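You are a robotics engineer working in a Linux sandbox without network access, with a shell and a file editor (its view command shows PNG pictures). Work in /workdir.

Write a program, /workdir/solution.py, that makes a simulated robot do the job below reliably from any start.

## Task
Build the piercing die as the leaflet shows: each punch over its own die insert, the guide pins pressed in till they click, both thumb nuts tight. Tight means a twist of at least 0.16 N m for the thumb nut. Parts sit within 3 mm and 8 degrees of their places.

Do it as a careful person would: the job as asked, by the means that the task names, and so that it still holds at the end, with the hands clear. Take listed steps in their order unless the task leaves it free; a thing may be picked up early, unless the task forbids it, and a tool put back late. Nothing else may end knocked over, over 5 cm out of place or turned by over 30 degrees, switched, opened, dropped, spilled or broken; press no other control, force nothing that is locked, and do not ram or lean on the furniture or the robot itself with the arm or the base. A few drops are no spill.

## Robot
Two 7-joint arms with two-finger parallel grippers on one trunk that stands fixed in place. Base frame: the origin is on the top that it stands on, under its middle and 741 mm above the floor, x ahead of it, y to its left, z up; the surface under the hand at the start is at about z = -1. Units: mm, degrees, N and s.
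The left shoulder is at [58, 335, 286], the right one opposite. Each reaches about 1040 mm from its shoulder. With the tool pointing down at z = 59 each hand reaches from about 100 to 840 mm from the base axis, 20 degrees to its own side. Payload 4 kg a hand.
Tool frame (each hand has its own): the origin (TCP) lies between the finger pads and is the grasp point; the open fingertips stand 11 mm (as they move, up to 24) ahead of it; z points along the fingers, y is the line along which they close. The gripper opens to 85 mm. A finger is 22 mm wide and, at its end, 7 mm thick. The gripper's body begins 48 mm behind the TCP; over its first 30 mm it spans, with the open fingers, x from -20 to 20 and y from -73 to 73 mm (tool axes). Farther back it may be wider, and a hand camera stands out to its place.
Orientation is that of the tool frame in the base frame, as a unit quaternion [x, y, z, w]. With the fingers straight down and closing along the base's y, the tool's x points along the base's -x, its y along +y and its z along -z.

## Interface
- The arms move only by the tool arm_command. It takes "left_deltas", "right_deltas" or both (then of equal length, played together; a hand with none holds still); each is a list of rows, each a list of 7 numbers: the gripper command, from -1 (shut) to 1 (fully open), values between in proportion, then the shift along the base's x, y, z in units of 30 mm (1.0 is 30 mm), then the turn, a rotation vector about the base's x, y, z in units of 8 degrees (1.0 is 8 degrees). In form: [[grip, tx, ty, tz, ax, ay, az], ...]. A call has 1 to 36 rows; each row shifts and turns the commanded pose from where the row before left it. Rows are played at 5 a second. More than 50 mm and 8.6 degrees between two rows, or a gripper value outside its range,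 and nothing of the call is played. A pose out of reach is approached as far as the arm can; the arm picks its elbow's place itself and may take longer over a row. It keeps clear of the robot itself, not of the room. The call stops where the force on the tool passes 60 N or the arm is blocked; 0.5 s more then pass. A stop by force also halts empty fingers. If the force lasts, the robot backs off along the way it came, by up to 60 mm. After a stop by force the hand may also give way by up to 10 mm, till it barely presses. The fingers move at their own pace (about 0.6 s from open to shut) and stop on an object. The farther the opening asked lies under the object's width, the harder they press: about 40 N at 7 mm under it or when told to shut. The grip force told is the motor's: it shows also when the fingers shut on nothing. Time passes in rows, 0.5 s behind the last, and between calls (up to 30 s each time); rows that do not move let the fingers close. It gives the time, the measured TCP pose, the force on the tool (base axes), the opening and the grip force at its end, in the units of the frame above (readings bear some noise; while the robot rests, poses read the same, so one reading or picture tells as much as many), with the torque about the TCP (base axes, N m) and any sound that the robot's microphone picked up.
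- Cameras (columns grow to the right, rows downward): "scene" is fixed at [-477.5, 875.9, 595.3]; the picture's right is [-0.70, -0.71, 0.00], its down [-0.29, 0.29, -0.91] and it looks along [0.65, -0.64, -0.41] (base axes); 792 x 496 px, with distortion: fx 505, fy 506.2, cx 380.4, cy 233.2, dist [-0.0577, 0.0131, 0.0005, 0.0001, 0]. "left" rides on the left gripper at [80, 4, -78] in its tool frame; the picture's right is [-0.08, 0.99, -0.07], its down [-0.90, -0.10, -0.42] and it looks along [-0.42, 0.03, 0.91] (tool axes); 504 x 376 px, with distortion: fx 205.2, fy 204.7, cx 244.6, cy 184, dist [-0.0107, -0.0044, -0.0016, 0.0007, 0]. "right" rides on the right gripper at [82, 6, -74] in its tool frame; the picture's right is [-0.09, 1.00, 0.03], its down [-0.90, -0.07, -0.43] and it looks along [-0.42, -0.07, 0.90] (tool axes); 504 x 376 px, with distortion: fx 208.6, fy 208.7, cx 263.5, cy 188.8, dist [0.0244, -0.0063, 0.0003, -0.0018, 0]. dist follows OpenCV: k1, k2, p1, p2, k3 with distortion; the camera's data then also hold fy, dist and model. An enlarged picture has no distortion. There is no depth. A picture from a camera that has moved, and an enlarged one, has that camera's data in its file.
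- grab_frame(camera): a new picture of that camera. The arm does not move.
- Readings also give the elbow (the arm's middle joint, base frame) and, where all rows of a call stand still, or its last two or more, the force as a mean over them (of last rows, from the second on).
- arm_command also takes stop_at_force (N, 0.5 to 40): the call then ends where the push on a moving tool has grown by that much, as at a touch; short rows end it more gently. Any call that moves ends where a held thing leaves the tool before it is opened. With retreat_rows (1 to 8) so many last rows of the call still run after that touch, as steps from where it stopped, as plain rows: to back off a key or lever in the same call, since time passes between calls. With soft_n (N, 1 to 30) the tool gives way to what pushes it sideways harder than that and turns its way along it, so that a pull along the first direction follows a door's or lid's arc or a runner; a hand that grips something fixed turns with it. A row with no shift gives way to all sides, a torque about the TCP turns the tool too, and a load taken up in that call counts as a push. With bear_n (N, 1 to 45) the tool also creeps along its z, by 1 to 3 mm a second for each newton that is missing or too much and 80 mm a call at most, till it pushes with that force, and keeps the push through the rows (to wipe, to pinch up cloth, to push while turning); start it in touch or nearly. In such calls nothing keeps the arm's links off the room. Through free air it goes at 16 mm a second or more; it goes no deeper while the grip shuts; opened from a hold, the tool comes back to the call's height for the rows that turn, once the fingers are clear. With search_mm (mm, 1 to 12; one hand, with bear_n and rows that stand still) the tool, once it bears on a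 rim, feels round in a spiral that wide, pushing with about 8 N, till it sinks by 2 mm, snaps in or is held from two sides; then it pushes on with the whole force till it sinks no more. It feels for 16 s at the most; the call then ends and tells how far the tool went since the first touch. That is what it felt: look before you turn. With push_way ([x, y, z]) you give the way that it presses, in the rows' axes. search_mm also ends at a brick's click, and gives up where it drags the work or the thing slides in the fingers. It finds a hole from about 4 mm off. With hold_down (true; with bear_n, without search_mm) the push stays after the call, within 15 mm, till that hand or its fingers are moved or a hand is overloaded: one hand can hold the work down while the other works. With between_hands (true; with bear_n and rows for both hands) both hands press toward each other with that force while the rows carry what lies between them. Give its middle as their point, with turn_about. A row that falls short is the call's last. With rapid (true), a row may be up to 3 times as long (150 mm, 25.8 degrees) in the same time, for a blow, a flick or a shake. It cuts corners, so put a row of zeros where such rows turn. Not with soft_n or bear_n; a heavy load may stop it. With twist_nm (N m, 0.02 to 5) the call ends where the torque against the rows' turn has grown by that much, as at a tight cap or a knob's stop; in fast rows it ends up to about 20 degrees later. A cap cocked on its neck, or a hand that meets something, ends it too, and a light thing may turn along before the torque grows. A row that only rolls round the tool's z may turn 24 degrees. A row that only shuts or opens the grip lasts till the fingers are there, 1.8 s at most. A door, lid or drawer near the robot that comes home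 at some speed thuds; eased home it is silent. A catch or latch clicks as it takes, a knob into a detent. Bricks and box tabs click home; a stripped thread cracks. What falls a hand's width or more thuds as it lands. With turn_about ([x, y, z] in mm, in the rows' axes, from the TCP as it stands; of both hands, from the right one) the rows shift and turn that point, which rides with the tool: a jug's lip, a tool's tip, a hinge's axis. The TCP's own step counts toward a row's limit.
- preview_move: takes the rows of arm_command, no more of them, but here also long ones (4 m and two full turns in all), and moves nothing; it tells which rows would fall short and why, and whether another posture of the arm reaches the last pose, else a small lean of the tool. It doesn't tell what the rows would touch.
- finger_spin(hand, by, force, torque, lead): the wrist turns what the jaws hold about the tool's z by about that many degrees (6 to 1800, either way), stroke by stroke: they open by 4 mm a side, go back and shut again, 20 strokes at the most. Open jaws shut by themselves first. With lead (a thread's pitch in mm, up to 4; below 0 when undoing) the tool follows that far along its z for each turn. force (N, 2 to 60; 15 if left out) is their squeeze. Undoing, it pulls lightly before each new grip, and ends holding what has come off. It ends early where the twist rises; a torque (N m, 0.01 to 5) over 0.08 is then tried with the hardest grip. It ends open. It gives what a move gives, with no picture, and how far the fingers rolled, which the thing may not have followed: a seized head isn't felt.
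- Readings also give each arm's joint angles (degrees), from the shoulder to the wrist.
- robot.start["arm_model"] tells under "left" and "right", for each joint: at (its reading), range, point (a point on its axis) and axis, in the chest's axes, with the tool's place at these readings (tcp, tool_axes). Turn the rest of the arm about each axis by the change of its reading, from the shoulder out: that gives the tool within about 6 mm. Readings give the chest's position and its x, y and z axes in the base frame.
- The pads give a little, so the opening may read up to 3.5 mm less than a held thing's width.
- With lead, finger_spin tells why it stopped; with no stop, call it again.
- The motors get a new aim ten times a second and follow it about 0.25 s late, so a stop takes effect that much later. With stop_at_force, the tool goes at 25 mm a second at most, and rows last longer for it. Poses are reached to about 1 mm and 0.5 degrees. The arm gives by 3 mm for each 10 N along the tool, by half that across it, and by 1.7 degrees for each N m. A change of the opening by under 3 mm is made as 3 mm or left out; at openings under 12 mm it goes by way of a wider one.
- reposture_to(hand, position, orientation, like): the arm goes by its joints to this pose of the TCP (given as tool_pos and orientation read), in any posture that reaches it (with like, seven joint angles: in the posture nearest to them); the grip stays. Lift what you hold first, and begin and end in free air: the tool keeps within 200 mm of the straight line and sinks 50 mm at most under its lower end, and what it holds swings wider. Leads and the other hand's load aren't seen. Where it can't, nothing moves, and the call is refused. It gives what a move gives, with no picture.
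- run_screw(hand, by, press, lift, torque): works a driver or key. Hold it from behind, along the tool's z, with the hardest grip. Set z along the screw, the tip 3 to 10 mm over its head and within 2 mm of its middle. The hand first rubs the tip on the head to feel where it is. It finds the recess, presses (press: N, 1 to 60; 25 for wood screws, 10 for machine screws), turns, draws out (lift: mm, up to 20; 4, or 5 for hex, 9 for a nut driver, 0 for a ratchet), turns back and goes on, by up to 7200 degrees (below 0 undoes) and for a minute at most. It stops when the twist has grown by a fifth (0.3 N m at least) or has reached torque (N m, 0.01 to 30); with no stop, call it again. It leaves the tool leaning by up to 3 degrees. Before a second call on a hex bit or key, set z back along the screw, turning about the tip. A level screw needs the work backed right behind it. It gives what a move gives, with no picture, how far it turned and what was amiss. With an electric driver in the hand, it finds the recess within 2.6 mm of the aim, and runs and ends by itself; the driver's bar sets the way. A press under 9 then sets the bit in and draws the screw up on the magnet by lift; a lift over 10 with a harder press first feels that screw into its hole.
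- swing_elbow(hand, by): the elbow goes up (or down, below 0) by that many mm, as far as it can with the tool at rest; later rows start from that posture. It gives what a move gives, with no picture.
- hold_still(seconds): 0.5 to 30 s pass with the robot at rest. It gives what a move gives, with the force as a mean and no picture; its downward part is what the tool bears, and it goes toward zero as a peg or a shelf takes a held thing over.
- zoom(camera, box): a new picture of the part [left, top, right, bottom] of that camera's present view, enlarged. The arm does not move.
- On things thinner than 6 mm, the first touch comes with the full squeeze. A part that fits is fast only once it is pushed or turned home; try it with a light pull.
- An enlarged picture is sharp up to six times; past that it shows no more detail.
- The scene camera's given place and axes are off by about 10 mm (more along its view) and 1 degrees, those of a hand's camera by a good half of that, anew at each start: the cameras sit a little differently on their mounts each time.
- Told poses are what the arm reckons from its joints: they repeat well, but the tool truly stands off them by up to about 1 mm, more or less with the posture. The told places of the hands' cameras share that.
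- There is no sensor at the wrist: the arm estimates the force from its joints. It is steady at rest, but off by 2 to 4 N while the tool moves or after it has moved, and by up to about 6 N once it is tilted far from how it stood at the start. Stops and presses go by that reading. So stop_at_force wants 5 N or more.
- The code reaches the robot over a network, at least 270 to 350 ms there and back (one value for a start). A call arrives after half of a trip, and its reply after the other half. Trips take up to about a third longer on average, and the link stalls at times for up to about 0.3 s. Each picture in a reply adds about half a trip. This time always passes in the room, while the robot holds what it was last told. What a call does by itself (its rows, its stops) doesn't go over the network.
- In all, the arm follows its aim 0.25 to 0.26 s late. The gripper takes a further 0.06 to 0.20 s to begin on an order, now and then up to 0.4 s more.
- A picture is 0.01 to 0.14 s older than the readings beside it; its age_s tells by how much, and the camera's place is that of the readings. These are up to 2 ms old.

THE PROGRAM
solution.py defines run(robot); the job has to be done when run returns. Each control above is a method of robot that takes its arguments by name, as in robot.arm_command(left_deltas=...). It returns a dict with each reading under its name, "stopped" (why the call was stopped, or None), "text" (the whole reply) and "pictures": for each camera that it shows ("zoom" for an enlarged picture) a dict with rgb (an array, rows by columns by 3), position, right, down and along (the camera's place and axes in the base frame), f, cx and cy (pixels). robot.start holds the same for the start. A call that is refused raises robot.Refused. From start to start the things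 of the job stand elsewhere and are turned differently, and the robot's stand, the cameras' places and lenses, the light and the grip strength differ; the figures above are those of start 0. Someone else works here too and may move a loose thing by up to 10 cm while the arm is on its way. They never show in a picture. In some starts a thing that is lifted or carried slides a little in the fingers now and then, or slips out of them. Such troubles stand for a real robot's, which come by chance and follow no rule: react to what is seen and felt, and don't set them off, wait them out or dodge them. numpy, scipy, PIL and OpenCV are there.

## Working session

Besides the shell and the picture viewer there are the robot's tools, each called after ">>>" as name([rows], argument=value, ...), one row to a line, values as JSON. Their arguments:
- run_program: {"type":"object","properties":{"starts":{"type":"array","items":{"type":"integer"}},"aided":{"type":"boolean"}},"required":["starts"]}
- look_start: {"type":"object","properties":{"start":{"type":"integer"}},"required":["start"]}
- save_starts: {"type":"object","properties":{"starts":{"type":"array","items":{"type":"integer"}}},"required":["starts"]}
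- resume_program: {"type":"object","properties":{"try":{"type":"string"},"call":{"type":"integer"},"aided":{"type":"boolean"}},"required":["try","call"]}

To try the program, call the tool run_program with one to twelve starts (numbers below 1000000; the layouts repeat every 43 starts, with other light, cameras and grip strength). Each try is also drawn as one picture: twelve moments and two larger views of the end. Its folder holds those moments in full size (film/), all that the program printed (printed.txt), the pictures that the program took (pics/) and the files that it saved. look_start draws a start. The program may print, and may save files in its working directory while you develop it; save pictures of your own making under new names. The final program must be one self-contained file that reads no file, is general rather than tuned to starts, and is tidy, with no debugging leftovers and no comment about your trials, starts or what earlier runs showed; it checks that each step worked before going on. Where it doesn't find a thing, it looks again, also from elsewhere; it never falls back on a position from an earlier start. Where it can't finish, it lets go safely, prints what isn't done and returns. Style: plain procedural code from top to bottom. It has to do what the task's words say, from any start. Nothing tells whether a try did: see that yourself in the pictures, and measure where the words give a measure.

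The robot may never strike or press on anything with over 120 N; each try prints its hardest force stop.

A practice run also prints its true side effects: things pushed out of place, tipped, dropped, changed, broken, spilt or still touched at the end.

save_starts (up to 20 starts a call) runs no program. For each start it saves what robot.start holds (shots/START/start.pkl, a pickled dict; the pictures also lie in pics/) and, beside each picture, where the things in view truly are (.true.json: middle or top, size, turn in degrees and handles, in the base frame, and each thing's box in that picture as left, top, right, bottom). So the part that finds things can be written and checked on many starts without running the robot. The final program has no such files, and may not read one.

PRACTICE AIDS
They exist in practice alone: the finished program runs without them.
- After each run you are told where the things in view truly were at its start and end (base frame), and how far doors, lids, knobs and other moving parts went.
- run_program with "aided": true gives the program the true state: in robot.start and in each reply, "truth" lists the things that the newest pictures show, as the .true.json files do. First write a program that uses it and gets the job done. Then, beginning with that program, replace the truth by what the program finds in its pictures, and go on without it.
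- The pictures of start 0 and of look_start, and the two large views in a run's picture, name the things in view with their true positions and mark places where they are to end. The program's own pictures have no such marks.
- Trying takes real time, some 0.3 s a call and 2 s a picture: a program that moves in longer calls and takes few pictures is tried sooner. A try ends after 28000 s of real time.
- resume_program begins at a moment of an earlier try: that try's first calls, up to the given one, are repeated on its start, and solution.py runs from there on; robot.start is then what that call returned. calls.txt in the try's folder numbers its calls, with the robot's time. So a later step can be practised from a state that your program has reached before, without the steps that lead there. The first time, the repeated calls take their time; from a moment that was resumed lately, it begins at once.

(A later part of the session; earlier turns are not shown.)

```bash
cd /workdir; cat src/d_vision.py src/e_calib.py src/f_world.py
```

```text
# ---------------------------------------------------------------- seeing

def camera_pose(picture):
    u, _, v = np.linalg.svd(np.c_[picture['right'], picture['down'], picture['along']])
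    pose = shift(*picture['position'])
    pose[:3, :3] = u @ v
    return pose


def project(view, points):
    seen = local(view['pose'], points)
    return seen[..., :2] / np.maximum(seen[..., 2:], 1.0) * view['f'] + view['centre']


def sample(view, points):
    """Colour and validity (RGBA) of the picture at a two-dimensional array of points."""
    return cv2.remap(view['image'], project(view, points).astype(np.float32), None, cv2.INTER_LINEAR)


def in_view(view, points):
    points = np.reshape(points, (1, -1, 3))
    return sample(view, points)[0, :, 3] == 255 if points.size else np.zeros(0, bool)


def brightness(pixels):
    return np.log(pixels[..., :3].astype(np.float32) + 15)


def paint(canvas, view, points, value):
    """Fills the outline that a convex set of points has in the view."""
    points = points[local(view['pose'], points)[:, 2] > 5]
    if len(points):
        cv2.fillConvexPoly(canvas, cv2.convexHull(np.round(project(view, points)).astype(np.int32)), value)


def make_view(hand, picture, width, fingers=False):
    """An enlarged picture with its corrected camera; the fingers count as not valid, unless they are wanted."""
    camera = STATE['cameras'][hand]
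    tool = camera_pose(picture) @ np.linalg.inv(camera['told'])
    view = dict(hand=hand, tool=tool, width=width, pose=tool @ camera['mount'], f=picture['f'] * camera['scale'],
                centre=np.array([picture['cx'], picture['cy']]) - 0.5)
    valid = np.full(picture['rgb'].shape[:2], 255, np.uint8)
    for low, high in () if fingers else finger_boxes(width):
        grow = 0.5 * np.sign(high - low)
        paint(valid, view, apply(tool, box_points(low - grow, high + grow, 1000)), 0)
    return dict(view, image=np.dstack([cv2.GaussianBlur(picture['rgb'], (0, 0), 0.7), valid]))


def stitch(tiles):
    """Joins pictures taken from one place into one that looks straight down."""
    eye = tiles[0]['pose'][:3, 3]
    view = dict(tiles[0], pose=shift(*eye) @ turn(x=180), f=520)
    warps = [np.diag([view['f'], view['f'], 1]) @ view['pose'][:3, :3].T @ tile['pose'][:3, :3]
             @ np.c_[np.eye(3, 2), np.r_[-tile['centre'], tile['f']]] for tile in tiles]
    frame = np.array([[(0, 0), (504, 0), (0, 376), (504, 376)]], float)
    corners = np.clip(np.hstack([cv2.perspectiveTransform(frame, warp) for warp in warps])[0], -480, 480)
    view['centre'] = -corners.min(0)
    size = tuple(np.ptp(corners, axis=0).astype(int).tolist())
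    total, weights = 0, 1e-3
    for tile, warp in zip(tiles, warps):
        warp = np.c_[np.eye(3, 2), np.r_[view['centre'], 1]] @ warp
        inside = cv2.distanceTransform(np.pad(tile['image'][2:-2, 2:-2, 3], 2), cv2.DIST_L2, 3)
        weight = cv2.warpPerspective(inside, warp, size)[..., None]
        total = total + weight * cv2.warpPerspective(tile['image'], warp, size)
        weights = weights + weight
    view['image'] = np.round(total / weights).astype(np.uint8)
    view['image'][..., 3:] = 255 * (weights > 3)
    return view


def find_edges(view, points, ways, reach, shiny):
    """Looks across each edge for a step in the picture; on a shiny thing a step in hue counts most.

    Gives the direction looked along, the step's offset in mm, how sure it is (0 to 1), which points are in view,
    and the size of a pixel there.
    """
    rays = points - view['pose'][:3, 3]
    across = unit(np.cross(rays, ways))
    along = unit(np.cross(across, rays))
    pixel = np.maximum(rays @ view['pose'][:3, 2], 1)[:, None] / view['f']
    reach = np.maximum(reach, 1.5 * pixel)
    pitch = np.maximum(0.6 * pixel, reach / 14)
    count = int((reach / pitch).max()) + 5
    ticks = np.arange(-count, count + 1)
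    line = points[:, None] + (ticks * pitch)[..., None] * across[:, None]
    pixels = np.float32([sample(view, line + (k * pixel * along)[:, None]) for k in (-1.5, 0, 1.5)])
    valid = pixels[..., 3].min(0) == 255
    shades = pixels[..., :3] / (pixels[..., :3].mean((0, 2), keepdims=True) + 15)
    if shiny:
        shades = np.concatenate([0.25 * shades, 1.5 * hue(brightness(pixels))], -1)
    slope = np.linalg.norm((shades[:, :, 2:] - shades[:, :, :-2]).mean(0), axis=2)
    skew = np.linalg.norm(shades[2] - shades[0], axis=2)[:, 2:-2] * pitch / (1.5 * pixel)
    before, at, after = slope[:, :-2], slope[:, 1:-1], slope[:, 2:]
    rise = at - cv2.erode(slope, np.ones((1, 7), np.uint8))[:, 1:-1]
    offsets = (ticks[2:-2] + np.clip((before - after) / np.minimum(2 * (before + after) - 4 * at, -1e-9), -1, 1)) * pitch
    peaks = (at >= before) & (at > after) & (skew < 0.6 * at + 0.01) & valid[:, :-4] & valid[:, 4:]
    sure = peaks * rise ** 2 / (rise ** 2 + min(0.04, 2 * np.median(slope) + 0.005) ** 2)
    best = np.arange(len(points)), (sure * rise ** 0.3 * np.exp(-(offsets / reach) ** 2)).argmax(1)
    return across, offsets[best], sure[best], valid[:, count - 2:count + 3].all(1), pixel[:, 0]


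def edge_equations(view, points, ways, reach, pivot, shiny=False):
    """Weighted rows and offsets that tie a small motion about the pivot to the steps found in a picture."""
    across, offset, sure, valid, pixel = find_edges(view, points, ways, reach, shiny)
    spread = np.maximum(0.35 * reach, 0.6 * pixel)
    weight = sure * valid / np.sqrt(1 + (offset / spread) ** 4) / (0.2 + pixel)
    rows = np.c_[across, np.radians(np.cross(points - pivot, across))]
    hits = sure * np.exp(-(offset / np.maximum(0.5, pixel)) ** 2)
    return rows * weight[:, None], offset * weight, hits[valid]


def settle(body, views, reaches, others, slack):
    """Moves a body, within about slack (mm, degrees), until its edges lie on those in the pictures.

    Each view may be off by the arm's small errors. The result tells which share of the edges was found (match) and
    how much edge was in view (length).
    """
    fitted, shiny = dict(body), body['kind'] == 'guide pin'
    spacing = float(np.clip(SHAPES[body['kind']]['extent'] / 35, 1.5, 5))
    eyes = np.array([view['pose'][:3, 3] for view in views])
    give = np.r_[slack, np.full(3 * len(views), min(0.8, 0.02 + 0.002 * np.ptp(eyes, axis=0).max()))]
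    drifts = np.zeros((len(views), 3))
    for reach in reaches:
        rows, hits = [np.diag(1 / give)], [[]]
        offsets = [np.r_[step_between(fitted['pose'], body['pose']), -drifts.ravel()] / give]
        for k, view in enumerate(views):
            points, ways = outline(fitted, view['pose'][:3, 3], spacing, others)
            shown = in_view(view, points)
            if shown.any():
                block, offset, hit = edge_equations(view, points[shown] + drifts[k], ways[shown], reach,
                                                    fitted['pose'][:3, 3], shiny)
                rows.append(np.c_[block, block[:, :3] @ np.eye(3, drifts.size, 3 * k)])
                offsets.append(offset)
                hits.append(hit)
        rows, hits = np.vstack(rows), np.concatenate(hits)
        step = np.linalg.solve(rows.T @ rows, rows.T @ np.concatenate(offsets))
        drifts += step[6:].reshape(-1, 3)
        fitted.update(pose=nudged(fitted['pose'], step), length=len(hits) * spacing,
                      match=hits.sum() / (len(hits) + 1) / (0.8 if shiny else 1))
    return fitted


def fit(body, views, reaches, others=(), slack=(30, 30, 30, 60, 60, 60)):
    """The body settled on the edges in the views; one with flutes is tried in several turns, where they show."""
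    flutes = SHAPES[body['kind']]['flutes']
    if not flutes or all(is_distant(body, place_of(view)) for view in views):
        return settle(body, views, reaches, others, slack)
    best, twist = max(((settle(dict(body, pose=body['pose'] @ twist), views, reaches, others, slack), twist)
                       for twist in turn(z=360 / flutes * fractions(6, 1))), key=lambda tried: tried[0]['match'])
    return dict(best, pose=best['pose'] @ twist.T)


def edge_maps(view, centre, half, pitch):
    """How well each of eight edge directions is borne out, as seen on the level plane through centre."""
    ticks = np.arange(-half, half + 1) * pitch
    pixels = sample(view, centre + np.stack([*np.meshgrid(ticks, ticks, indexing='ij'), np.zeros((len(ticks),) * 2)], -1))
    shades = cv2.GaussianBlur(brightness(pixels), (0, 0), 0.6)
    dy, dx = cv2.Sobel(shades, -1, 1, 0), cv2.Sobel(shades, -1, 0, 1)
    valid = cv2.erode(pixels[..., 3], np.ones((5, 5), np.uint8)) == 255
    cos2, sin2 = (dx * dx - dy * dy).sum(2) * valid, (2 * dx * dy).sum(2) * valid
    power = np.hypot(cos2, sin2) + 1e-9
    sure = power / (power + 0.15 ** 2) * np.sqrt(power / cv2.dilate(power, np.ones((3, 3), np.uint8)))
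    maps = []
    for angle in np.radians(np.arange(0, 360, 45)):
        agree = np.maximum(0, (cos2 * np.cos(angle) + sin2 * np.sin(angle)) / power) ** 3 * sure
        maps.append((cv2.blur(cv2.dilate(agree, np.ones((3, 3), np.uint8)), (3, 3)) - 0.35) * valid)
    return np.array(maps, np.float32)


def search(guesses, views, reach, step, lifts=(0,), others=(), touching=None):
    """Slides each guess, at each lift, over a level grid that spans reach (x, y) to either side; gives the best places first.

    With touching, only places count at which the body comes close to that point.
    """
    centre = np.mean([guess['pose'][:3, 3] for guess in guesses], 0)
    pitch = step / 2
    half = int((max(reach) + 1.6 * max(SHAPES[guess['kind']]['extent'] for guess in guesses)) / pitch) + 12
    xs, ys = (np.arange(-(r // step), r // step + 1) * step for r in reach)
    scores = np.zeros((len(guesses), len(lifts), len(xs), len(ys)), np.float32)
    for view in views:
        eye, maps = view['pose'][:3, 3], edge_maps(view, centre, half, pitch).ravel()
        for guess, score in zip(guesses, scores):
            points, ways = outline(guess, eye, 2.5 * step, others)
            rays = points - eye
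            across = np.cross(rays, ways)
            layer = np.round(np.arctan2(across[:, 1], across[:, 0]) * 8 / np.pi).astype(np.int32) % 8
            for k, lift in enumerate(lifts):
                grow = (eye[2] - centre[2]) / np.maximum(-rays[:, 2:] - lift, 1)
                i, j = (np.clip(np.round((eye[n] - centre[n] + (rays[:, n:n + 1] + ticks) * grow) / pitch) + half,
                                0, 2 * half).astype(np.int32) for n, ticks in enumerate((xs, ys)))
                score[k] += maps.take(((layer[:, None] * (2 * half + 1) + i) * (2 * half + 1))[:, :, None] + j[:, None]).sum(0)
    found = []
    for (guess, lift), score in zip(product(guesses, lifts), scores.reshape(-1, len(xs) * len(ys))):
        offsets = np.stack(np.meshgrid(xs, ys, lift, indexing='ij'), -1).reshape(-1, 3)
        if touching is not None:
            score -= np.maximum(distance_to(guess, touching - offsets) - 10, 0) * 10
        found.append(dict(guess, pose=shift(*offsets[score.argmax()]) @ guess['pose'], score=score.max()))
    return sorted(found, key=lambda body: -body['score'])


# ---------------------------------------------------------------- calibrating the hand cameras

def pad_edges(width):
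    """Points and directions (tool frame) of the edges of the light strips on the finger pads."""
    points, ways = [], []
    for side in (-1, 1):
        corners = (PAD_STRIP + (0, width / 2, fingertip(width))) * (1, side, 1)
        for corner, edge in zip(corners, np.roll(corners, -1, 0) - corners):
            points += [corner + t * edge for t in np.linspace(0.2, 0.8, 10)]
            ways += [unit(edge)] * 10
    return np.array(points), np.array(ways)


def adjust_camera(hand, views, shoes, pad_views, reaches):
    """Finds the camera's mount and focal length with which all views show the same shoe and the pads where they are.

    The unknowns are a motion of the camera (tool axes), a change of focal length, the shoe, and each view's own shoe,
    which may differ from the common one by the arm's small errors. Returns the shoe and the worst match.
    """
    camera, common = STATE['cameras'][hand], shoes[0]['pose']
    count = 13 + 6 * len(views)
    for reach in reaches:
        rows, offsets, matches = [np.eye(7, count) / CAMERA_ERROR[:, None]], [np.zeros(7)], []
        for k, view in enumerate(views + pad_views):
            eye, axes = view['pose'][:3, 3], view['tool'][:3, :3]
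            if k < len(views):
                points, ways = outline(shoes[k], eye, 3)
            else:
                points, ways = pad_edges(view['width'])
                points, ways = apply(view['tool'], points), ways @ axes.T
            weighted, offset, hits = edge_equations(view, points, ways, reach, view['tool'][:3, 3])
            block = np.zeros((len(points), count))
            block[:, :6] = -weighted @ np.kron(np.eye(2), axes)
            block[:, 6] = -(weighted[:, :3] @ view['pose'][:3, 2]) * local(view['pose'], points)[:, 2] / 100
            if k < len(views):
                own = np.radians(np.cross(points - shoes[k]['pose'][:3, 3], weighted[:, :3]))
                block[:, 13 + 6 * k:19 + 6 * k] = np.c_[weighted[:, :3], own]
                rows.append((np.eye(6, count, 13 + 6 * k) - np.eye(6, count, 7)) / ARM_ERROR[:, None])
                offsets.append(step_between(shoes[k]['pose'], common) / ARM_ERROR)
            rows.append(block * (1 if k < len(views) else 0.5))
            offsets.append(offset * (1 if k < len(views) else 0.5))
            matches.append(hits.sum() / (len(hits) + 1))
        step = np.linalg.lstsq(np.vstack(rows), np.concatenate(offsets), rcond=None)[0]
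        camera['mount'] = shift(*step[:3]) @ turn(*step[3:6]) @ camera['mount']
        camera['scale'] *= 1 + step[6] / 100
        common = nudged(common, step[7:13])
        for view in views + pad_views:
            view.update(pose=view['tool'] @ camera['mount'], f=view['f'] * (1 + step[6] / 100))
        for shoe, own in zip(shoes, step[13:].reshape(-1, 6)):
            shoe['pose'] = nudged(shoe['pose'], own)
    return common, min(matches)


# ---------------------------------------------------------------- what stands where

def place_of(body):
    return body['pose'][:3, 3]


def moved(pose, body):
    return dict(body, pose=pose @ body['pose'])


def near(bodies, point, distance):
    return [body for body in bodies if distance_to(body, point) < distance]


def die():
    """The shoe, once it is found, and the parts built onto it."""
    shoe = STATE['shoe']
    return [shoe] + [moved(shoe['pose'], part) for part in STATE['built']] if shoe else []


def is_over_shoe(body):
    return np.isfinite(first_hit(STATE['shoe'], place_of(body) + 150 * UP, -UP))


def scene(without=None):
    return [body for body in STATE['robot parts'] + STATE['fixtures'] + die() + STATE['loose'] if body is not without]


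def surroundings(part, point):
    """What the hand may meet when it holds the part at a point: the larger a thing, the farther off it counts."""
    return [body for body in scene(part) if distance_to(body, point) < 130 + SHAPES[body['kind']]['extent']]


def forget(part):
    STATE['loose'] = [other for other in STATE['loose'] if other is not part]


def doubt(part):
    """Forgets a part, so that it is looked for anew and needs better evidence to be found at the same place."""
    forget(part)
    STATE['doubted'].append(part)
    STATE['leads'].insert(0, place_of(part))


def floor_at(points):
    """Height of the nearest surface under each point that a part can rest on."""
    drop = points[..., 2] - STATE['table']
    for body in STATE['fixtures'] + die():
        drop = np.minimum(drop, first_hit(body, points, -UP))
    return points[..., 2] - drop


def is_overhung(tools):
    """Whether the post's foot, which juts out over the table, is in the way up from the tool pose(s)."""
    return distance_to(STATE['robot parts'][0], tools[..., :3, 3] * (1, 1, 0) + 94 * UP) < 45


def over(tools, height):
    """The tool pose(s) raised by a height: straight up, but at first along the fingers where they are overhung."""
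    back = min(height, HOVER) * is_overhung(tools) / tools[..., 2, 2]
    return shift(back * tools[..., 0, 2], back * tools[..., 1, 2], height) @ tools


def gap_under(body):
    """How far a body is over the floor: its lowest points count, unless they hang over an edge."""
    points = apply(body['pose'], skin(body['kind']))
    lowest = points[points[:, 2] < points[:, 2].min() + 2]
    gap = (lowest[:, 2] - floor_at(lowest + 5 * UP)).min()
    return gap if gap < 5 else max(0, (points[:, 2] - floor_at(points + 5 * UP)).min())


def clutter_distance(points):
    """Level distance to the nearest place where furniture or some other thing may stand."""
    cells = np.clip(((points - MAP_CORNER - STATE['table'] * UP) / MAP_CELL).astype(int), 0, MAP_CELLS - 1)
    return STATE['clutter'][cells[..., 0], cells[..., 1], cells[..., 2]]
```

```bash
cd /workdir; cat src/g_detect.py src/i_move.py
```

```text
# ---------------------------------------------------------------- finding loose parts

def hue(shades):
    return shades[..., ::2] - shades[..., 1:2]


def disc(radius):
    return cv2.getStructuringElement(cv2.MORPH_ELLIPSE, (2 * round(radius) + 1,) * 2)


def known_surfaces(view, size):
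    """Per pixel, which surface should show (0 table, 1 board, 2 rack, from 3 on the die's), and whether a body hides it."""
    material, hidden = np.zeros((2, *size), np.uint8)
    decks = [body['kind'] for body in die() if SHAPES[body['kind']]['extent'] > 90]
    prisms = [(body, prism) for body in scene() for prism in SHAPES[body['kind']]['solids'] + SHAPES[body['kind']]['holes']]
    for body, prism in sorted(prisms, key=lambda pair: place_of(pair[0])[2] + pair[1][3]):
        form, points = SHAPES[body['kind']], apply(body['pose'], prism_points(prism))
        if form['colour'] == 'wood' and prism in form['solids']:
            paint(material, view, points, 1 if prism == form['solids'][0] else 2)
        else:
            paint(hidden, view, points, 1)
        if body['kind'] in decks and prism == form['solids'][0]:
            top = points[prism_points(prism)[:, 2] == prism[3]]
            paint(material, view, top, 3 + decks.index(body['kind']))
            paint(hidden, view, top, 0)
    return material, hidden


def foreground(view):
    """A coarse copy of a downward view whose image holds, per pixel, the colour of what no known body explains.

    0 is unknown, 1 is background, and from 2 on the colours follow in the order of COLOURS.
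    """
    image = cv2.resize(view['image'], None, fx=0.5, fy=0.5, interpolation=cv2.INTER_AREA)
    view = dict(view, f=view['f'] / 2, centre=view['centre'] / 2 - 0.25)
    shades = brightness(image) - STATE['cameras'][view['hand']]['grey']
    hues, light = hue(shades), shades[..., 1]
    material, hidden = known_surfaces(view, light.shape)
    shown = cv2.dilate(hidden | (image[..., 3] < 255), disc(1)) == 0
    plain = np.zeros(light.shape, bool)
    for value in np.unique(material[shown]):
        typical = hues[shown & (material == value) & ((hues[..., 0] < -0.07) | (value > 0))]
        usual = np.median(typical, 0) if len(typical) else np.float32(HUES['table'])
        strength = np.clip(hues @ usual / (usual @ usual + 1e-6), 0.7, 1.1)[..., None]
        around = cv2.dilate((material == value).astype(np.uint8), disc(2)) > 0
        plain |= around & (np.linalg.norm(hues - strength * usual, axis=2) < 0.06)
    weight = (plain & shown & (material <= 3)).astype(np.float32)
    light = light - cv2.blur(light * weight, (41, 41)) / (cv2.blur(weight, (41, 41)) + 1e-6)
    for value in np.unique(material[shown & (material > 3)]):
        light[material == value] -= np.median(light[shown & (material == value)])
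    plain &= (material < 3) | (np.abs(light) < 0.25)
    labels = 3 + np.linalg.norm(hues[..., None, :] - np.float32(list(HUES.values())), axis=3).argmin(2)
    labels[(labels == 3) & (light < -0.1)] = 2
    odd = (~plain & (labels < 2 + len(COLOURS))).astype(np.uint8)
    odd = cv2.morphologyEx(odd, cv2.MORPH_OPEN, disc(1)) > 0
    return dict(view, image=(np.where(odd, labels, 1) * shown).astype(np.uint8))


def labels_at(mask, points):
    return cv2.remap(mask['image'], project(mask, points).astype(np.float32), None, cv2.INTER_NEAREST)


def shows(labels, colour):
    return np.isin(labels, [COLOURS.index(look) + 2 for look in MAY_LOOK.get(colour, [colour])])


def colour_votes(masks, grid, wanted):
    """For each point of a grid, how far the views agree that it shows one of the wanted colours."""
    labels = np.array([labels_at(mask, grid) for mask in masks])
    own = np.any([shows(labels, colour) for colour in wanted], 0).sum(0)
    return (own / (own + 1.5 * (labels == 1).sum(0) + 0.3 * (labels > 1).sum(0) + 0.3)).astype(np.float32)


def resting(kind, point, tilts, coarse=False):
    """The body in all its distinct turns at the given tilts, with its lowest point at the height of point."""
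    form = SHAPES[kind]
    step, roll_step = (45, 45) if coarse else (240 / form['extent'], 240 / form['solids'][0][4])
    rolls = 360 / form['fold'] * fractions(360 / form['fold'], roll_step) if form['fold'] else [0]
    poses = []
    for tilt in tilts:
        if tilt % 180 == 0 and (tilt == 0 or not form['flips']):
            poses += list(turn(z=rolls) @ turn(y=tilt))
        elif 'plate' not in kind and (tilt <= 90 or not form['flips']):
            span = 180 if tilt == 90 and form['flips'] else 360
            poses += list(turn(z=span * fractions(span, step if tilt == 90 else 1.6 * step)) @ turn(y=tilt))
    return [dict(kind=kind, pose=shift(*point - apply(pose, skin(kind))[:, 2].min() * UP) @ pose) for pose in poses]


def lean_of(body):
    """By how many degrees a body is off standing or lying."""
    return (angle_between(body['pose'][:3, 2], UP) + 45) % 90 - 45


def levelled(body):
    """A body that all but stands or lies is taken to do so exactly."""
    if abs(lean_of(body)) > 90 / SHAPES[body['kind']]['extent']:
        return None
    return dict(body, pose=nudged(body['pose'], np.r_[0, 0, 0, lean_of(body) * unit(np.cross(body['pose'][:3, 2], UP))]))


def grounded(body):
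    """A body that is just over or under the floor is taken to rest on it."""
    return moved(shift(z=-gap_under(body)), body) if abs(gap_under(body)) < 4.8 else body


def refine(body, views, others, reaches=(3, 2, 1.5, 1)):
    """Fits a loose part to the views: resting level on the floor under it, unless the pictures say otherwise."""
    free = fit(body, views, reaches, others, slack=(5, 5, 2, 6, 6, 10))
    if (sunk := STATE['table'] - apply(free['pose'], skin(body['kind']))[:, 2].min()) > 1:
        free = fit(moved(shift(z=sunk - 0.5), free), views, reaches[1:], others, slack=(5, 5, 0.1, 1, 1, 10))
    level = levelled(free) or levelled(body)
    if level is None:
        return free
    level = fit(grounded(level), views, reaches[1:], others, slack=(5, 5, 0.1, 0.01, 0.01, 10))
    return level if level['match'] > free['match'] - 0.05 else free


def merit(body, masks):
    """How well edges, colour and support speak for a fitted part: about 0.6 or more for a true one."""
    points = apply(body['pose'], skin(body['kind']) * (0.8, 0.8, 0.95))
    others = near(scene(), place_of(body), 120)
    labels = np.vstack([labels_at(mask, points[None]) for mask in masks])
    shown, sightings = (labels > 0).sum() + 1, np.minimum(1, 3 * (labels > 0).mean(1)).sum()
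    own, filled = shows(labels, SHAPES[body['kind']]['colour']).sum() / shown, (labels > 1).sum() / shown
    looks = max(0, 0.3 - own) + 0.5 * max(0, 0.7 - filled) + 0.35 * max(0, 1.7 - sightings)
    hovering = min(0.3, 0.03 * max(0, abs(gap_under(body)) - 2.5))
    buried = sum(is_inside(other, points + 2.5 * UP).mean() for other in others)
    leans_on_nothing = abs(lean_of(body)) > 10 and all(distance_to(other, points).min() > 8 for other in others)
    upside_down = body['pose'][2, 2] < -0.9
    doubts = sum(np.linalg.norm(place_of(other) - place_of(body)) < 6 for other in STATE['doubted'] if other['kind'] == body['kind'])
    return (body['match'] * min(1, body['length'] / 120) - looks - hovering - buried
            - 0.05 * (abs(lean_of(body)) > 1) - 0.08 * leans_on_nothing - 0.12 * upside_down - 0.04 * doubts)


def identify(kinds, point, views, masks):
    """The part of one of the kinds that best explains the pictures around a point."""
    others = near(scene(), point, 70)
    shown = [k for k, mask in enumerate(masks) if labels_at(mask, point[None, None])[0, 0]]
    shown = sorted(shown, key=lambda k: np.linalg.norm(place_of(views[k]) - point))[:4]
    views, masks = [views[k] for k in shown], [masks[k] for k in shown]
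    floors = floor_at(point + box_points((-24, -24, 15), (24, 24, 15), 3)) - STATE['table']
    best = dict(merit=0)
    for tilt_groups in (((0, 180), (90,)), ((22, 158), (45, 135), (68, 112))) if shown else ():
        for kind, tilts in product(kinds, tilt_groups):
            guesses = resting(kind, np.r_[point[:2], STATE['table']], tilts)
            reach, step, lifts = SHAPES[kind]['extent'] + 6, 2.4, np.unique(np.round(floors / 4)) * 4
            if 'plate' in kind:
                step, lifts = 5, np.union1d(lifts, [20])
            for guess in search(guesses, views[:3], (reach, reach), step, lifts, touching=point)[:3] if guesses else ():
                body = refine(guess, views, others, (1.3 * step, step, 1.5, 1))
                best = max(best, dict(body, merit=merit(body, masks)), key=lambda found: found['merit'])
        if best['merit'] > 0.68:
            break
    return best


def level_grid(low, high, pitch):
    return np.insert(np.moveaxis(np.mgrid[low[0]:high[0]:pitch, low[1]:high[1]:pitch], 0, -1).astype(float),
                     2, STATE['table'], -1)


def map_clutter(views):
    """Notes, level by level, the wide areas through which no bare table is seen: furniture and other things."""
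    masks, grid = [foreground(view) for view in views], level_grid(MAP_CORNER, MAP_CORNER + MAP_CELL * MAP_CELLS, MAP_CELL[0])
    bare = floor_at(grid + 115 * UP) < STATE['table'] + 1
    beside_robot = np.min([distance_to(body, grid) for body in STATE['robot parts']], 0) < 70
    free = True
    for level in range(MAP_CELLS[2] - 1):
        labels = np.array([labels_at(mask, grid + (15 + level * MAP_CELL[2]) * UP) for mask in masks])
        unseen = labels.max(0) == 0
        odd = bare & (cv2.blur(np.float32((labels > 1).sum(0) > 2 * (labels == 1).sum(0)), (5, 5)) > 0.3)
        wide = cv2.morphologyEx(np.uint8(odd | unseen), cv2.MORPH_OPEN, disc(5 if level else 8))
        areas = cv2.connectedComponents(1 - cv2.dilate(wide, disc(1)))[1]
        table = areas == np.bincount(areas[areas > 0], minlength=2).argmax()
        free = np.where(cv2.dilate(np.uint8(unseen), disc(2)), free, table) | beside_robot
        STATE['clutter'][..., level] = MAP_CELL[0] * np.minimum(100, cv2.distanceTransform(np.uint8(free), cv2.DIST_L2, 3))


def find_parts(views, wanted, low, high, least=0.5):
    """Adds to the loose parts those of the wanted kinds (a list with repeats) that show between two corners.

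    The clearest are taken first, down to the least merit.
    Returns the points at which something of a wanted colour showed but could not be made out, the likeliest first.
    """
    masks = [foreground(view) for view in views]
    grid = level_grid(low, high, 3)
    grid[..., 2] = floor_at(grid + 105 * UP)
    busy = cv2.blur(colour_votes(masks, grid, COLOURS), (31, 31)) * (grid[..., 2] < STATE['table'] + 1)
    remote = np.min([distance_to(body, grid) for body in STATE['fixtures'][:2] + die()[:1]], 0)
    weight = np.exp(-(busy / 0.25) ** 2) / (1 + (remote / 250) ** 2) * (clutter_distance(grid * (1, 1, 0)) > 0)
    wanted, leads = list(wanted), []
    for needed, colour in product(np.arange(least, 0.6, 0.08)[::-1], ('blue', 'orange', 'red', 'white', 'black', 'brass')):
        lifts, votes, misses = (8, 20, 48) if colour == 'black' else (8, 20), None, 0
        while misses < 6 and (kinds := sorted({kind for kind in wanted if SHAPES[kind]['colour'] == colour})):
            if votes is None:
                votes = weight * [cv2.GaussianBlur(colour_votes(masks, grid + lift * UP, [colour]), (0, 0), 2)
                                  for lift in lifts]
            if votes.max() < 0.06:
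                break
            k, i, j = np.unravel_index(votes.argmax(), votes.shape)
            point = grid[i, j] + lifts[k] * UP
            votes *= np.linalg.norm(grid[..., :2] - point[:2], axis=2) > 14
            if colour_votes(masks, point + box_points((-6, -6, 0), (6, 6, 0), 3)[None], [colour]).mean() < 0.05:
                continue
            body = identify(kinds, point, views, masks)
            if body['merit'] < needed:
                misses += 1
                leads.append((body['merit'], colour, point))
                continue
            STATE['loose'].append(body)
            wanted.remove(body['kind'])
            for mask, solid in product(masks, SHAPES[body['kind']]['solids']):
                paint(mask['image'], mask, apply(body['pose'], prism_points(solid) * 1.05), 0)
    colours, points = [SHAPES[kind]['colour'] for kind in wanted], []
    for _, colour, point in sorted(leads, key=lambda lead: -lead[0]):
        if colour in colours and all(np.linalg.norm(point - other) > 70 for other in points):
            points.append(point)
    return points


# ---------------------------------------------------------------- getting about and looking

def is_at(hand, pose):
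    return np.abs(step_between(tool_pose(hand), pose)).max() < 3


def holding(hand):
    return bool(STATE['held']) and abs(opening(hand) - STATE['held']['width']) < 5


def has_reached(hand, goal):
    """Tells whether the tool is at the goal, after one gentle try if it is nearly there; a failure is remembered."""
    if not is_at(hand, goal) and np.abs(step_between(tool_pose(hand), goal)).max() < 12:
        STATE['aim'][hand] = tool_pose(hand)
        follow(hand, [goal], stride=2, stop_at_force=8)
    if not is_at(hand, goal):
        STATE['failed'][hand].append(goal)
    return is_at(hand, goal)


def travel(hand, goal):
    """Takes the tool through free air to the goal, unless it loses its load; the other arm first gets out of the way."""
    if STATE['busy'] not in (hand, None):
        park()
    STATE['busy'], loaded, route = hand, holding(hand), []
    if np.abs(step_between(tool_pose(hand), goal) * (1, 1, 0, 1, 1, 1)).max() > 8:
        route = plan_route(hand, goal)
    for k, pose in enumerate(route + [goal]):
        if is_at(hand, pose):
            continue
        if not 0 < k < len(route):
            follow(hand, [pose], stride=30)
        elif not reposture(hand, pose):
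            follow(hand, swing(hand, tool_pose(hand), joint_angles(hand), pose)[1:])
        if holding(hand) != loaded:
            return False
        if (k or not route) and not has_reached(hand, pose):
            STATE['failed'][hand] += [goal] * (pose is not goal)
            return False
    return True


def park():
    hand = STATE['busy']
    if hand and not any(travel(hand, neutral(hand, 60 * SIDE[hand])) for _ in range(3)):
        raise RuntimeError(f'the {hand} arm could not get out of the way')
    STATE['busy'] = None


def zoomed(hand, box, fingers=False):
    return make_view(hand, call('zoom', camera=hand, box=box)['pictures']['zoom'], opening(hand), fingers)


def look(hand, points, margin, fingers=False):
    """An enlarged view that holds the points and a margin (mm) around them."""
    camera = STATE['cameras'][hand]
    points = np.reshape(points, (-1, 1, 3)) + margin * np.vstack([np.eye(3), -np.eye(3)])
    pixels = np.clip(project(dict(camera, pose=tool_pose(hand) @ camera['mount']), points.reshape(-1, 3)), 0, (504, 376))
    half = np.maximum(np.ptp(pixels, axis=0) / 2, (42, 32))
    middle = np.clip((pixels.min(0) + pixels.max(0)) / 2, half, (504, 376) - half)
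    return zoomed(hand, np.round(np.r_[middle - half, middle + half]).astype(int).tolist(), fingers)


def look_at(hand, body, margin):
    return look(hand, apply(body['pose'], skin(body['kind'])), margin)


def scan(x, y, height=400, hands=HANDS):
    """Views of the table (one, or none if no hand gets there) from about over a point."""
    options, headings, obstacles = [], np.arange(-90, 91, 15), boxed(scene())
    for hand, ahead, tilt, z in product(hands, (0, 60, -60, 120), (0, 12), {height, 400}):
        tools = shift(x + ahead, y, STATE['table'] + z) @ turn(z=headings) @ pointing((0, 0, 0), 0, tilt) @ shift(-80, 0, 78)
        costs = (strain(hand, tools) + reluctance(hand, tools) / 2 + np.abs(headings) / 90 + abs(ahead) / 40 + z / 40
                 - tilt / 20 + 2 * (y * SIDE[hand] < 0))
        options += [(cost, hand, tool) for cost, tool in zip(costs, tools) if np.isfinite(cost)]
    for _, hand, tool in sorted(options, key=lambda option: option[0]):
        if crowding(tool[None], hand_hull(85), obstacles, 30)[0] < 1:
            return [stitch([zoomed(hand, box) for box in SCAN_BOXES])] if travel(hand, tool) else []
    return []


# ---------------------------------------------------------------- getting to know the workplace

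def heading_of(pose):
    return np.degrees(np.arctan2(pose[1, 0], pose[0, 0]))


def find_fixture(kind, views, centre, reach, yaws, lifts=(0,), lean=0):
    """The best fit of a large thing, looked for around a centre."""
    views = sorted(views, key=lambda view: abs(place_of(view)[1] - centre[1]))[:6]
    guesses = [dict(kind=kind, pose=shift(*centre) @ turn(z=yaw) @ turn(y=-lean)) for yaw in yaws]
    slack = (30, 30, 5, 1, 5, 20) if lean else (30, 30, 5, 0.01, 0.01, 20)
    fits = [fit(guess, views, (8, 6, 4, 3, 2, 1.5), slack=slack) for guess in search(guesses, views, reach, 6, lifts)[:3]]
    return max(fits, key=lambda body: body['match'] * body['length'])


def find_shoe(hand):
    """Finds the shoe roughly, with a camera that is not calibrated yet, and the leaflet behind it."""
    views, best = [], dict(match=0)
    for x, y in product((350, 250), (150, -100, 330, -250)):
        for view in scan(x, y, hands=[hand]):
            views.append(view)
            shoe = find_fixture('shoe', [view], (310, y, 20), (150, 200), range(0, 360, 5), (-18, 0, 18))
            best = max(best, dict(shoe, match=shoe['match'] * min(1, shoe['length'] / 1100)), key=lambda b: b['match'])
        if best['match'] > 0.55 and len(views) > 1:
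            STATE.update(shoe=best, table=place_of(best)[2] - 22)
            STATE['fixtures'] = find_leaflet(views)
            return
    raise RuntimeError('the die shoe was not found')


def find_leaflet(views):
    centre = (520, place_of(STATE['shoe'])[1], STATE['table'] + 7)
    leaflet = find_fixture('leaflet', views, centre, (110, 180), np.arange(-20, 21, 2.5), lean=60)
    foot = shift(*place_of(leaflet)[:2], STATE['table']) @ turn(z=heading_of(leaflet['pose']))
    return [leaflet, dict(kind='leaflet foot', pose=foot)]


def calibration_poses(hand):
    """Five poses from which the shoe is seen, turned against each other as far as is comfortable."""
    tools = np.array([pointing(place_of(STATE['shoe']), heading, tilt) @ shift(-20, 0, -180)
                      for heading in range(0, 360, 15) for tilt in (-15, 0, 15, 28)])
    costs = strain(hand, tools) + crowding(tools, hand_hull(85), boxed(scene()), 50)
    chosen = [costs.argmin()]
    while len(chosen) < 5:
        differences = (tools[:, None] - tools[chosen])[..., :3, :3] * (1, 1, 3)
        chosen.append((3 * np.linalg.norm(differences, axis=(2, 3)).min(1) - costs).argmax())
    return sorted(tools[chosen], key=lambda tool: joints_for(hand, tool)[6])


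def calibrate(hand):
    """Finds how the hand's camera really sits, from views of the shoe and of the finger pads."""
    shoe, views, fits = STATE['shoe'], [], []
    for tool in calibration_poses(hand):
        travel(hand, tool)
        views.append(look_at(hand, shoe, 35))
        for half_turn in (0, 180):
            guesses = [dict(shoe, pose=shoe['pose'] @ turn(z=half_turn + yaw)) for yaw in (-3, 0, 3)]
            guess = search(guesses, views[-1:], (44, 44), 4, np.arange(-32, 33, 8))[0]
            fits.append(fit(guess, views[-1:], (6, 4, 3, 2, 1.5, 1), slack=(20, 20, 20, 2, 2, 5)))
    shoes = max(fits[::2], fits[1::2], key=lambda shoes: sum(body['match'] for body in shoes))
    good = [k for k, body in enumerate(shoes) if body['match'] > 0.75 * max(other['match'] for other in shoes)]
    views, shoes = [views[k] for k in good], [shoes[k] for k in good]
    adjust_camera(hand, views, shoes, [], (1.5, 1, 1))
    pad_views = []
    for width in (85, 24):
        set_grip(hand, width)
        pad_views.append(look(hand, apply(tool_pose(hand), pad_edges(width)[0]), 8, fingers=True))
    pose, match = adjust_camera(hand, views, shoes, pad_views, (2, 1.5, 1, 0.7, 0.5))
    top = apply(pose, [[(x, y, 0) for x in range(-100, 101, 20) for y in (-50, -28, 28, 50)]])
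    pixels = np.vstack([sample(view, top)[0] for view in views])
    STATE['cameras'][hand]['grey'] = np.median(brightness(pixels[pixels[:, 3] == 255]), 0)
    STATE.update(shoe=dict(shoe, pose=shift(*pose[:3, 3]) @ turn(z=heading_of(pose))), table=pose[2, 3] - 22)
    return len(views) > 2 and match > 0.3


def survey(hands=HANDS, xs=(210, 430), first=470):
    """Views of the whole table, or of the side of one hand."""
    rows = [y for y in place_of(STATE['shoe'])[1] + np.arange(first, -620, -200) if HANDS[int(y < 0)] in hands]
    return [view for k, y in enumerate(rows) for x in xs[::(-1) ** k] for view in scan(x, y, hands=hands)]


def missing_kinds():
    return list((Counter(kind for kind, _, _ in STEPS) - Counter(part['kind'] for part in STATE['loose'] + STATE['built'])).elements())


def find_all_parts(views):
    y = place_of(STATE['shoe'])[1]
    return find_parts(views, missing_kinds(), (20, y - 720), (680, y + 660))


def explore():
    """Calibrates both cameras and finds the shoe, the boards, the leaflet and the parts."""
    for hand in HANDS:
        follow(hand, [raised(tool_pose(hand), 330)])
    for hand in sorted(HANDS, key=lambda hand: -SIDE[hand] * tool_pose(hand)[1, 3]):
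        STATE['busy'] = hand
        park()
    find_shoe('left')
    views = []
    for hand in HANDS:
        if not calibrate(hand):
            find_shoe(hand)
            if not calibrate(hand):
                raise RuntimeError(f'the {hand} camera could not be calibrated')
        views += survey([hand])
    y, z = place_of(STATE['shoe'])[1], STATE['table'] + 12
    STATE['fixtures'] = [find_fixture(kind, views, (370, y + offset, z), (150, 180), range(-30, 31, 3))
                         for kind, offset in (('parts board', 350), ('plate board', -350))] + find_leaflet(views)
    map_clutter(views)
    STATE['leads'] = find_all_parts(views)
```

```bash
cd /workdir; cat src/h_plan.py
```

```text
# ---------------------------------------------------------------- planning grips and ways

@lru_cache(64)
def hand_hull(width, gap=0):
    """Points all over the hand (tool frame) as it shuts by gap to width, each with the distance that it has to keep.

    The corners of the pads come first.
    """
    boxes = [(box, 0.9, 100) for box in finger_boxes(width)[::5]]
    boxes += zip(finger_boxes(width + gap), (0.9, 1.5, 2.5, 2.5, 3) * 2, (5, 6, 9, 9, 11) * 2)
    link = np.linspace((0, width / 2 + 24.8, fingertip(width) - 51.5), (0, 55 + width / 12, -64 - width / 3.6), 6)[:4]
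    boxes += [(((joint + (0, gap / 2, 0)) * (1, side, 1) + [(-13.5, -5, -5), (13.5, 5, 5)]), 2.5, 11)
              for joint in link for side in (1, -1)]
    boxes += [(box, 5, 14) for box in (((66, -24, -116), (102, 24, -73)), ((-57, -25, -122), (66, 25, -78)))]
    boxes += [(box, 10, 28) for box in (((-40, -40, -130), (40, 40, -82)), ((-45, -45, -170), (77, 45, -130)),
                                        ((-42, -42, -360), (42, 42, -170)))]
    return np.vstack([np.insert(box_points(*box, spacing), 3, margin, 1) for box, margin, spacing in boxes])


def boxed(bodies):
    """The bodies, each with the middle and the half sizes of a box around it."""
    skins = [apply(body['pose'], skin(body['kind'])) for body in bodies]
    return [(body, (points.max(0) + points.min(0)) / 2, np.ptp(points, axis=0) / 2) for body, points in zip(bodies, skins)]


def crowding(tools, hull, obstacles, comfort=0.3):
    """A cost for each tool pose that grows as the hull comes close to anything; infinite if it touches."""
    x, y, z = np.moveaxis(tools[:, :3, :3] @ hull[:, :3].T + tools[:, :3, 3:], 1, 0)
    least, heed = hull[:, 3] / 3, 2 * hull[:, 3] + comfort
    rooms = [((z - STATE['table'] - least) / (heed - least)).min(1)]
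    lowest = z - heed
    for body, middle, half in obstacles:
        i, j = np.nonzero(lowest < middle[2] + half[2])
        close = np.maximum(np.abs(x[i, j] - middle[0]) - half[0], np.abs(y[i, j] - middle[1]) - half[1]) < heed[j]
        if close.any():
            i, j = i[close], j[close]
            distances = distance_to(body, np.c_[x[i, j], y[i, j], z[i, j]]) - 3 * (body['kind'] == 'leaflet')
            rooms.append(np.ones(len(tools)))
            np.minimum.at(rooms[-1], i, (distances - least[j]) / (heed - least)[j])
    clutter = np.maximum(0, 1 - clutter_distance(np.stack([axis[:, ::5] for axis in (x, y, z)], -1)) / 20)
    return (np.where(np.array(rooms) > 0, 12 * np.maximum(0, 1 - np.array(rooms)) ** 2, np.inf).sum(0)
            + 6 * clutter.max(1) + 6 * clutter.mean(1))


def strain(hand, tools):
    """A cost for each tool pose that grows toward the ends of the joints and toward the other arm.

    It is infinite out of reach, and where the forearm would meet a fixture.
    """
    joints = joints_for(hand, tools)
    slack = np.minimum(joints * (SIDE[hand], 1, 1, 1, 1, 1, 1) - JOINT_LOW, JOINT_HIGH - joints * (SIDE[hand], 1, 1, 1, 1, 1, 1))
    wrist = tools[..., :3, :] @ (0, 0, -HAND_LENGTH, 1)
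    elbow = SHOULDER[hand] + UPPER_ARM * (turn(z=joints[..., 0]) @ turn(y=joints[..., 1]))[..., :3, 2]
    apart = np.linalg.norm(np.array([tools[..., :2, 3], wrist[..., :2]]) - SHOULDER[hand][:2] * (1, -1), axis=-1).min(0)
    costs = (np.where(slack > 0, 2 * np.exp(-np.abs(slack) / 8), np.inf).sum(-1) + np.abs(joints[..., 6]) / 300
             + np.maximum(0, 240 - apart) / 4)
    for body in STATE['fixtures']:
        if body['kind'] == 'leaflet':
            costs = np.where(distance_to(body, np.linspace(wrist, elbow, 6)).min(0) > 70, costs, np.inf)
    return costs


def reluctance(hand, tools):
    """A small cost for each tool pose that is turned against the present one, a larger one if the like of it has failed."""
    costs = np.minimum(1, 4 * np.linalg.norm((tools - tool_pose(hand))[:, :3, :3], axis=(1, 2)))
    for failed in STATE['failed'][hand]:
        change = (tools - failed) ** 2
        costs += np.exp(-change[:, :2, 3].sum(1) / 40 ** 2) * (2 + 10 * np.exp(-2 * change[:, :3, :3].sum((1, 2))))
    return costs


def roomiest(hand, tools, costs, hull, obstacles):
    """Cost and index of the best of the tool poses to be come at from above; the cost is infinite if none will do."""
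    costs = np.where((tools[:, 2, 2] < -0.45) & (np.abs(tools[:, 2, 1]) < 0.2), costs, np.inf)
    if (usable := np.isfinite(costs)).any():
        costs[usable] += np.where(np.isfinite(crowding(tools[usable], hull[:16], obstacles)), 0, np.inf)
    if (usable := np.isfinite(costs)).any():
        costs[usable] += (1, 0.5) @ strain(hand, shift(z=[[0], [90]]) @ tools[usable])
    best = np.inf, 0
    for batch in np.array_split(np.argsort(costs), 1 + len(costs) // 6) if usable.any() else ():
        total = costs[batch]
        if total[0] >= best[0] - 0.2:
            break
        for lift in (0, HOVER, 2 * HOVER) if is_overhung(tools[batch]).any() else (0, HOVER):
            batch, total = batch[total < best[0] - 0.2], total[total < best[0] - 0.2]
            if len(batch):
                total = total + crowding(over(tools[batch], lift), hull, obstacles)
        if len(batch):
            best = min(best, (total.min(), batch[total.argmin()]))
    return best


@lru_cache(None)
def grips(kind):
    """The ways to hold a part, best first: cost, width, extra opening, and the tool's pose in the part's frame."""
    form = SHAPES[kind]
    _, _, z0, z1, a, b, _ = form['solids'][0]
    upper = max(z1 - 5.7, (z0 + z1) / 2)
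    leans = (12, 25) if 'plate' in kind else (12, 25, 38, 52, 65, 78, 90) + (105, 120, 135, 150, 165, 180) * (not form['flips'])
    across = [(0.09 * min(abs(lean), abs(abs(lean) - 90)), 2 * (b or a),
               (0, -3.5, 3.5, -6.5, 6.5) + ((-8.5, 8.5) if abs(lean) > 90 else ()),
               shift(z=upper if abs(lean) <= 90 else z0 + z1 - upper) @ turn(z=spin) @ turn(x=180) @ turn(y=lean))
              for lean in (0, *leans, *np.negative(leans)) for spin in ((0, 180) if form['fold'] == 1 else (0,))]
    end_to_end = [(4, form['top'] - form['foot'], (0, -5, 5, -8.5, 8.5), turn(x=way)) for way in (90, -90)]
    found = [(cost + 0.3 * (6.5 - sink + abs(aside) + 12 - gap), width, gap, pose @ shift(aside, 0, sink - fingertip(width)))
             for cost, width, asides, pose in across + end_to_end if width < 60
             for aside, sink, gap in product(asides, (2.5, 4.5, 6.5), (12, 5))]
    return sorted(found, key=lambda grip: grip[0])


def alike(kind, poses):
    """All poses in which a part looks the same as in the given ones, along a new first axis."""
    form = SHAPES[kind]
    if not form['fold']:
        poses = poses @ turn(z=np.degrees(np.arctan2(poses[:, 2, 1], poses[:, 2, 0] + 0.01)))
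    turns = turn(z=np.arange(0, 360, 360 / (form['fold'] or 24)))
    if form['flips']:
        turns = np.vstack([turns, turns @ turn(x=180)])
    return poses @ turns[:, None]


def access(part, poses, costs):
    """A function that tells, for a grip and a hand, the cost and the pose of the best of these poses of the part."""
    kind = part['kind']
    obstacles = boxed(surroundings(part, poses[0, :3, 3]))
    poses = alike(kind, poses)
    costs, poses = np.tile(costs, len(poses)), poses.reshape(-1, 4, 4)

    @lru_cache(None)
    def best_for(number, hand):
        _, width, gap, grip = grips(kind)[number]
        cost, index = roomiest(hand, poses @ grip, costs + reluctance(hand, poses @ grip), hand_hull(width, gap), obstacles)
        return cost, poses[index]
    return best_for


def access_here(part):
    return access(part, part['pose'][None], [0])


def access_to_seat(part, step):
    """A part may be let go somewhat over its place once it is guided, but the higher, the more it costs."""
    kind, place, entry = step
    guided = entry - place[2] - SHAPES[kind]['foot']
    rises = np.zeros(1) if kind == 'thumb nut' else np.arange(0, min(19, guided - 3.5), 3)
    best_for = access(part, STATE['shoe']['pose'] @ shift(*place) @ shift(z=rises), 12 * rises / guided)

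    def square_on(number, hand):
        grip = grips(kind)[number][3]
        return best_for(number, hand) if np.allclose([*grip[:2, 3], grip[2, 2]], (0, 0, -1)) else (np.inf, None)
    return square_on if kind == 'thumb nut' else best_for


def plan_move(kind, source, target, limit=COST_LIMIT):
    """The cheapest way to take a part from a source to a target (as given by access) in one grip, or None."""
    best, lowest = None, limit
    for (number, (cost, width, gap, grip)), hand in product(enumerate(grips(kind)), HANDS):
        if cost + 1.5 < lowest and cost + target(number, hand)[0] < lowest:
            total = cost + target(number, hand)[0] + source(number, hand)[0]
            if total < lowest:
                lowest = total
                best = dict(cost=total, hand=hand, width=width, gap=gap, grip=grip, source=source(number, hand)[1],
                            target=target(number, hand)[1])
    return best


def free_spots(part):
    """Points of the table or a board with much room around them, well within reach, best first."""
    grid = level_grid((220, -560), (520, 561), 20).reshape(-1, 3)
    grid[:, 2] = floor_at(grid + 14 * UP)
    room = np.min([distance_to(body, grid + 14 * UP) for body in scene(part) if SHAPES[body['kind']]['colour'] != 'wood']
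                  + [clutter_distance(grid)], 0)
    around = grid[:, None] + box_points((-36, -36, 50), (36, 36, 50), 6)
    merits = np.minimum(room, 90) * (np.ptp(floor_at(around), axis=1) < 1) - np.abs(grid[:, 1]) / 15
    spots = []
    while len(spots) < 4 and merits.max() > 10:
        spots.append(grid[merits.argmax()])
        merits *= np.linalg.norm(grid - spots[-1], axis=1) > 110
    return spots


def access_to_rests(part, poses, costs):
    """If the fingers would meet the table, a part may be let go just over it."""
    return access(part, np.vstack([poses, shift(z=4) @ poses]), np.r_[costs, np.add(costs, 6)])


def rests_at(part, spot, seat):
    """The poses in which a part can rest on a spot, and the cost from each to the seat, if need be by way of another."""
    kind, poses, costs = part['kind'], [], []
    for tilt in (0, 90, 180) if part['pose'][2, 2] < -0.3 else (0, 90):
        stopover = poses and access_to_rests(part, poses, np.add(costs, 5))
        for body in resting(kind, spot + 0.5 * UP, [tilt], coarse=True):
            here = access(part, body['pose'][None], [0])
            onward = plan_move(kind, here, seat) if seat else dict(cost=0)
            onward = onward or stopover and plan_move(kind, stopover, here, COST_LIMIT + max(costs))
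            may_topple = tilt == 0 and ('punch' in kind or 'pin' in kind)
            if onward:
                poses.append(body['pose'])
                costs.append(onward['cost'] + 40 * may_topple)
    return poses, costs


def access_to_spot(part, seat, limit):
    """Access to a free spot to which a part can be moved, turned so that it can best go on to its seat; or None."""
    here, best, lowest = access_here(part), None, limit
    for spot in free_spots(part):
        poses, costs = rests_at(part, spot, seat)
        plan = poses and plan_move(part['kind'], access_to_rests(part, poses, costs), here, min(lowest, COST_LIMIT + max(costs)))
        if plan:
            best, lowest = dict(part, pose=plan['source']), plan['cost']
        if best and lowest < 40:
            break
    return best and access_to_rests(part, [shift(z=0.5 - gap_under(best)) @ best['pose']], [0])


def pushers(part, bearing):
    """Tool poses with the shut fingers low behind a part, to push it toward the bearing, and a cost for each."""
    frame = shift(*place_of(part)) @ turn(z=bearing)
    rear, _, low = local(frame, apply(part['pose'], skin(part['kind']))).min(0)
    options = list(product((14, 22), (0, 5, -5), range(0, 360, 90), (0, 25, -25, 45, -45)))
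    tools = [pointing((rear - back, aside, low + 3 + 0.19 * abs(tilt)), heading, tilt) for back, aside, heading, tilt in options]
    costs = [back / 4 + abs(aside) / 5 + abs(tilt) / 20 for back, aside, _, tilt in options]
    return frame @ tools @ shift(z=-fingertip(0)), np.array(costs)


def plan_shove(part):
    """How the shut fingers can best push a part toward more room: the hand, its first pose and its shift."""
    others, start, plans = surroundings(part, place_of(part)), place_of(part), []
    tall = [body for body in others if SHAPES[body['kind']]['extent'] > 250]
    core, obstacles, hull = apply(part['pose'], 0.7 * skin(part['kind'])), boxed(others), hand_hull(0)
    for bearing, length, hand in product(range(0, 360, 15), (35, 55), HANDS):
        path = np.linspace(0, length * turn(z=bearing)[:3, 0], 5)[1:]
        swept, end = core + 0.8 * path[:, None], start + 0.8 * path[-1]
        cornered = any(distance_to(body, end) < min(60, distance_to(body, start)) for body in tall)
        if cornered or min(distance_to(other, swept).min() for other in others) == 0 or clutter_distance(end) < 30:
            continue
        room = np.mean([min(distance_to(other, end + z * UP) for other in others) for z in (10, 80)])
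        tools, costs = pushers(part, bearing)
        costs += strain(hand, shift(*path[-1]) @ tools) + reluctance(hand, tools) - room / 4 + length / 10
        for offset in path:
            if (usable := np.isfinite(costs)).any():
                costs[usable] += crowding(shift(*offset) @ tools[usable], hull, obstacles) / 2
        cost, index = roomiest(hand, tools, costs, hull, obstacles + boxed([part]))
        plans.append((cost, hand, tools[index], path[-1]))
    plans = sorted((plan for plan in plans if np.isfinite(plan[0])), key=lambda plan: plan[0])
    for plan in plans[:24]:
        there = access(part, shift(*0.7 * plan[3]) @ part['pose'][None], [0])
        if plan_move(part['kind'], there, there, 50):
            return plan[1:]
    return plans[0][1:] if plans else (None, None, None)


def raised(pose, height):
    return shift(z=max(0, STATE['table'] + height - pose[2, 3])) @ pose


def swing(hand, start, joints, end):
    """The poses that the tool passes when all joints turn evenly, from angles that hold at or under the start."""
    poses = tool_for(hand, np.linspace(joints, joints_for(hand, end), 30))
    return shift(*np.linspace((start - poses[0])[:3, 3], 0, 30).T) @ poses


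def neutral(hand, bearing):
    """An easy pose high over the table, in a direction from the shoulder."""
    return shift(*SHOULDER[hand][:2]) @ turn(z=bearing) @ pointing((350, 0, 330), 0)


def plan_route(hand, goal):
    """The poses between which the arm swings by its joints, from above where it is to above the goal."""
    start, held = tool_pose(hand), STATE['held']
    hull = hand_hull(round(opening(hand)))
    if held:
        hull = np.vstack([hull, np.insert(apply(held['pose'], skin(held['kind'])), 3, 3, 1)])
    obstacles, best, lowest = boxed(scene()), None, np.inf
    for detour, height in product((0, 1), range(100, 341, 40)):
        route = [raised(start, height), raised(goal, height)]
        if detour:
            route[1:1] = [neutral(hand, joints_for(hand, pose)[0]) for pose in route]
        cost = height / 60 + 4 * detour
        if cost > lowest or np.isinf(strain(hand, np.array(route[int(route[0][2, 3] == start[2, 3]):]))).any():
            continue
        for first, last in zip(route, route[1:]):
            joints = joint_angles(hand) if first is route[0] else joints_for(hand, first)
            cost += crowding(swing(hand, first, joints, last), hull, obstacles, 30).max()
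        for low, high in ((start, route[0]), (goal, route[-1])):
            cost += crowding(np.linspace(low, high, 6), hull, boxed(STATE['robot parts'])).max()
        if cost < lowest:
            best, lowest = route, cost
    return best or [start, neutral(hand, joints_for(hand, start)[0]), neutral(hand, joints_for(hand, goal)[0]), goal]
```

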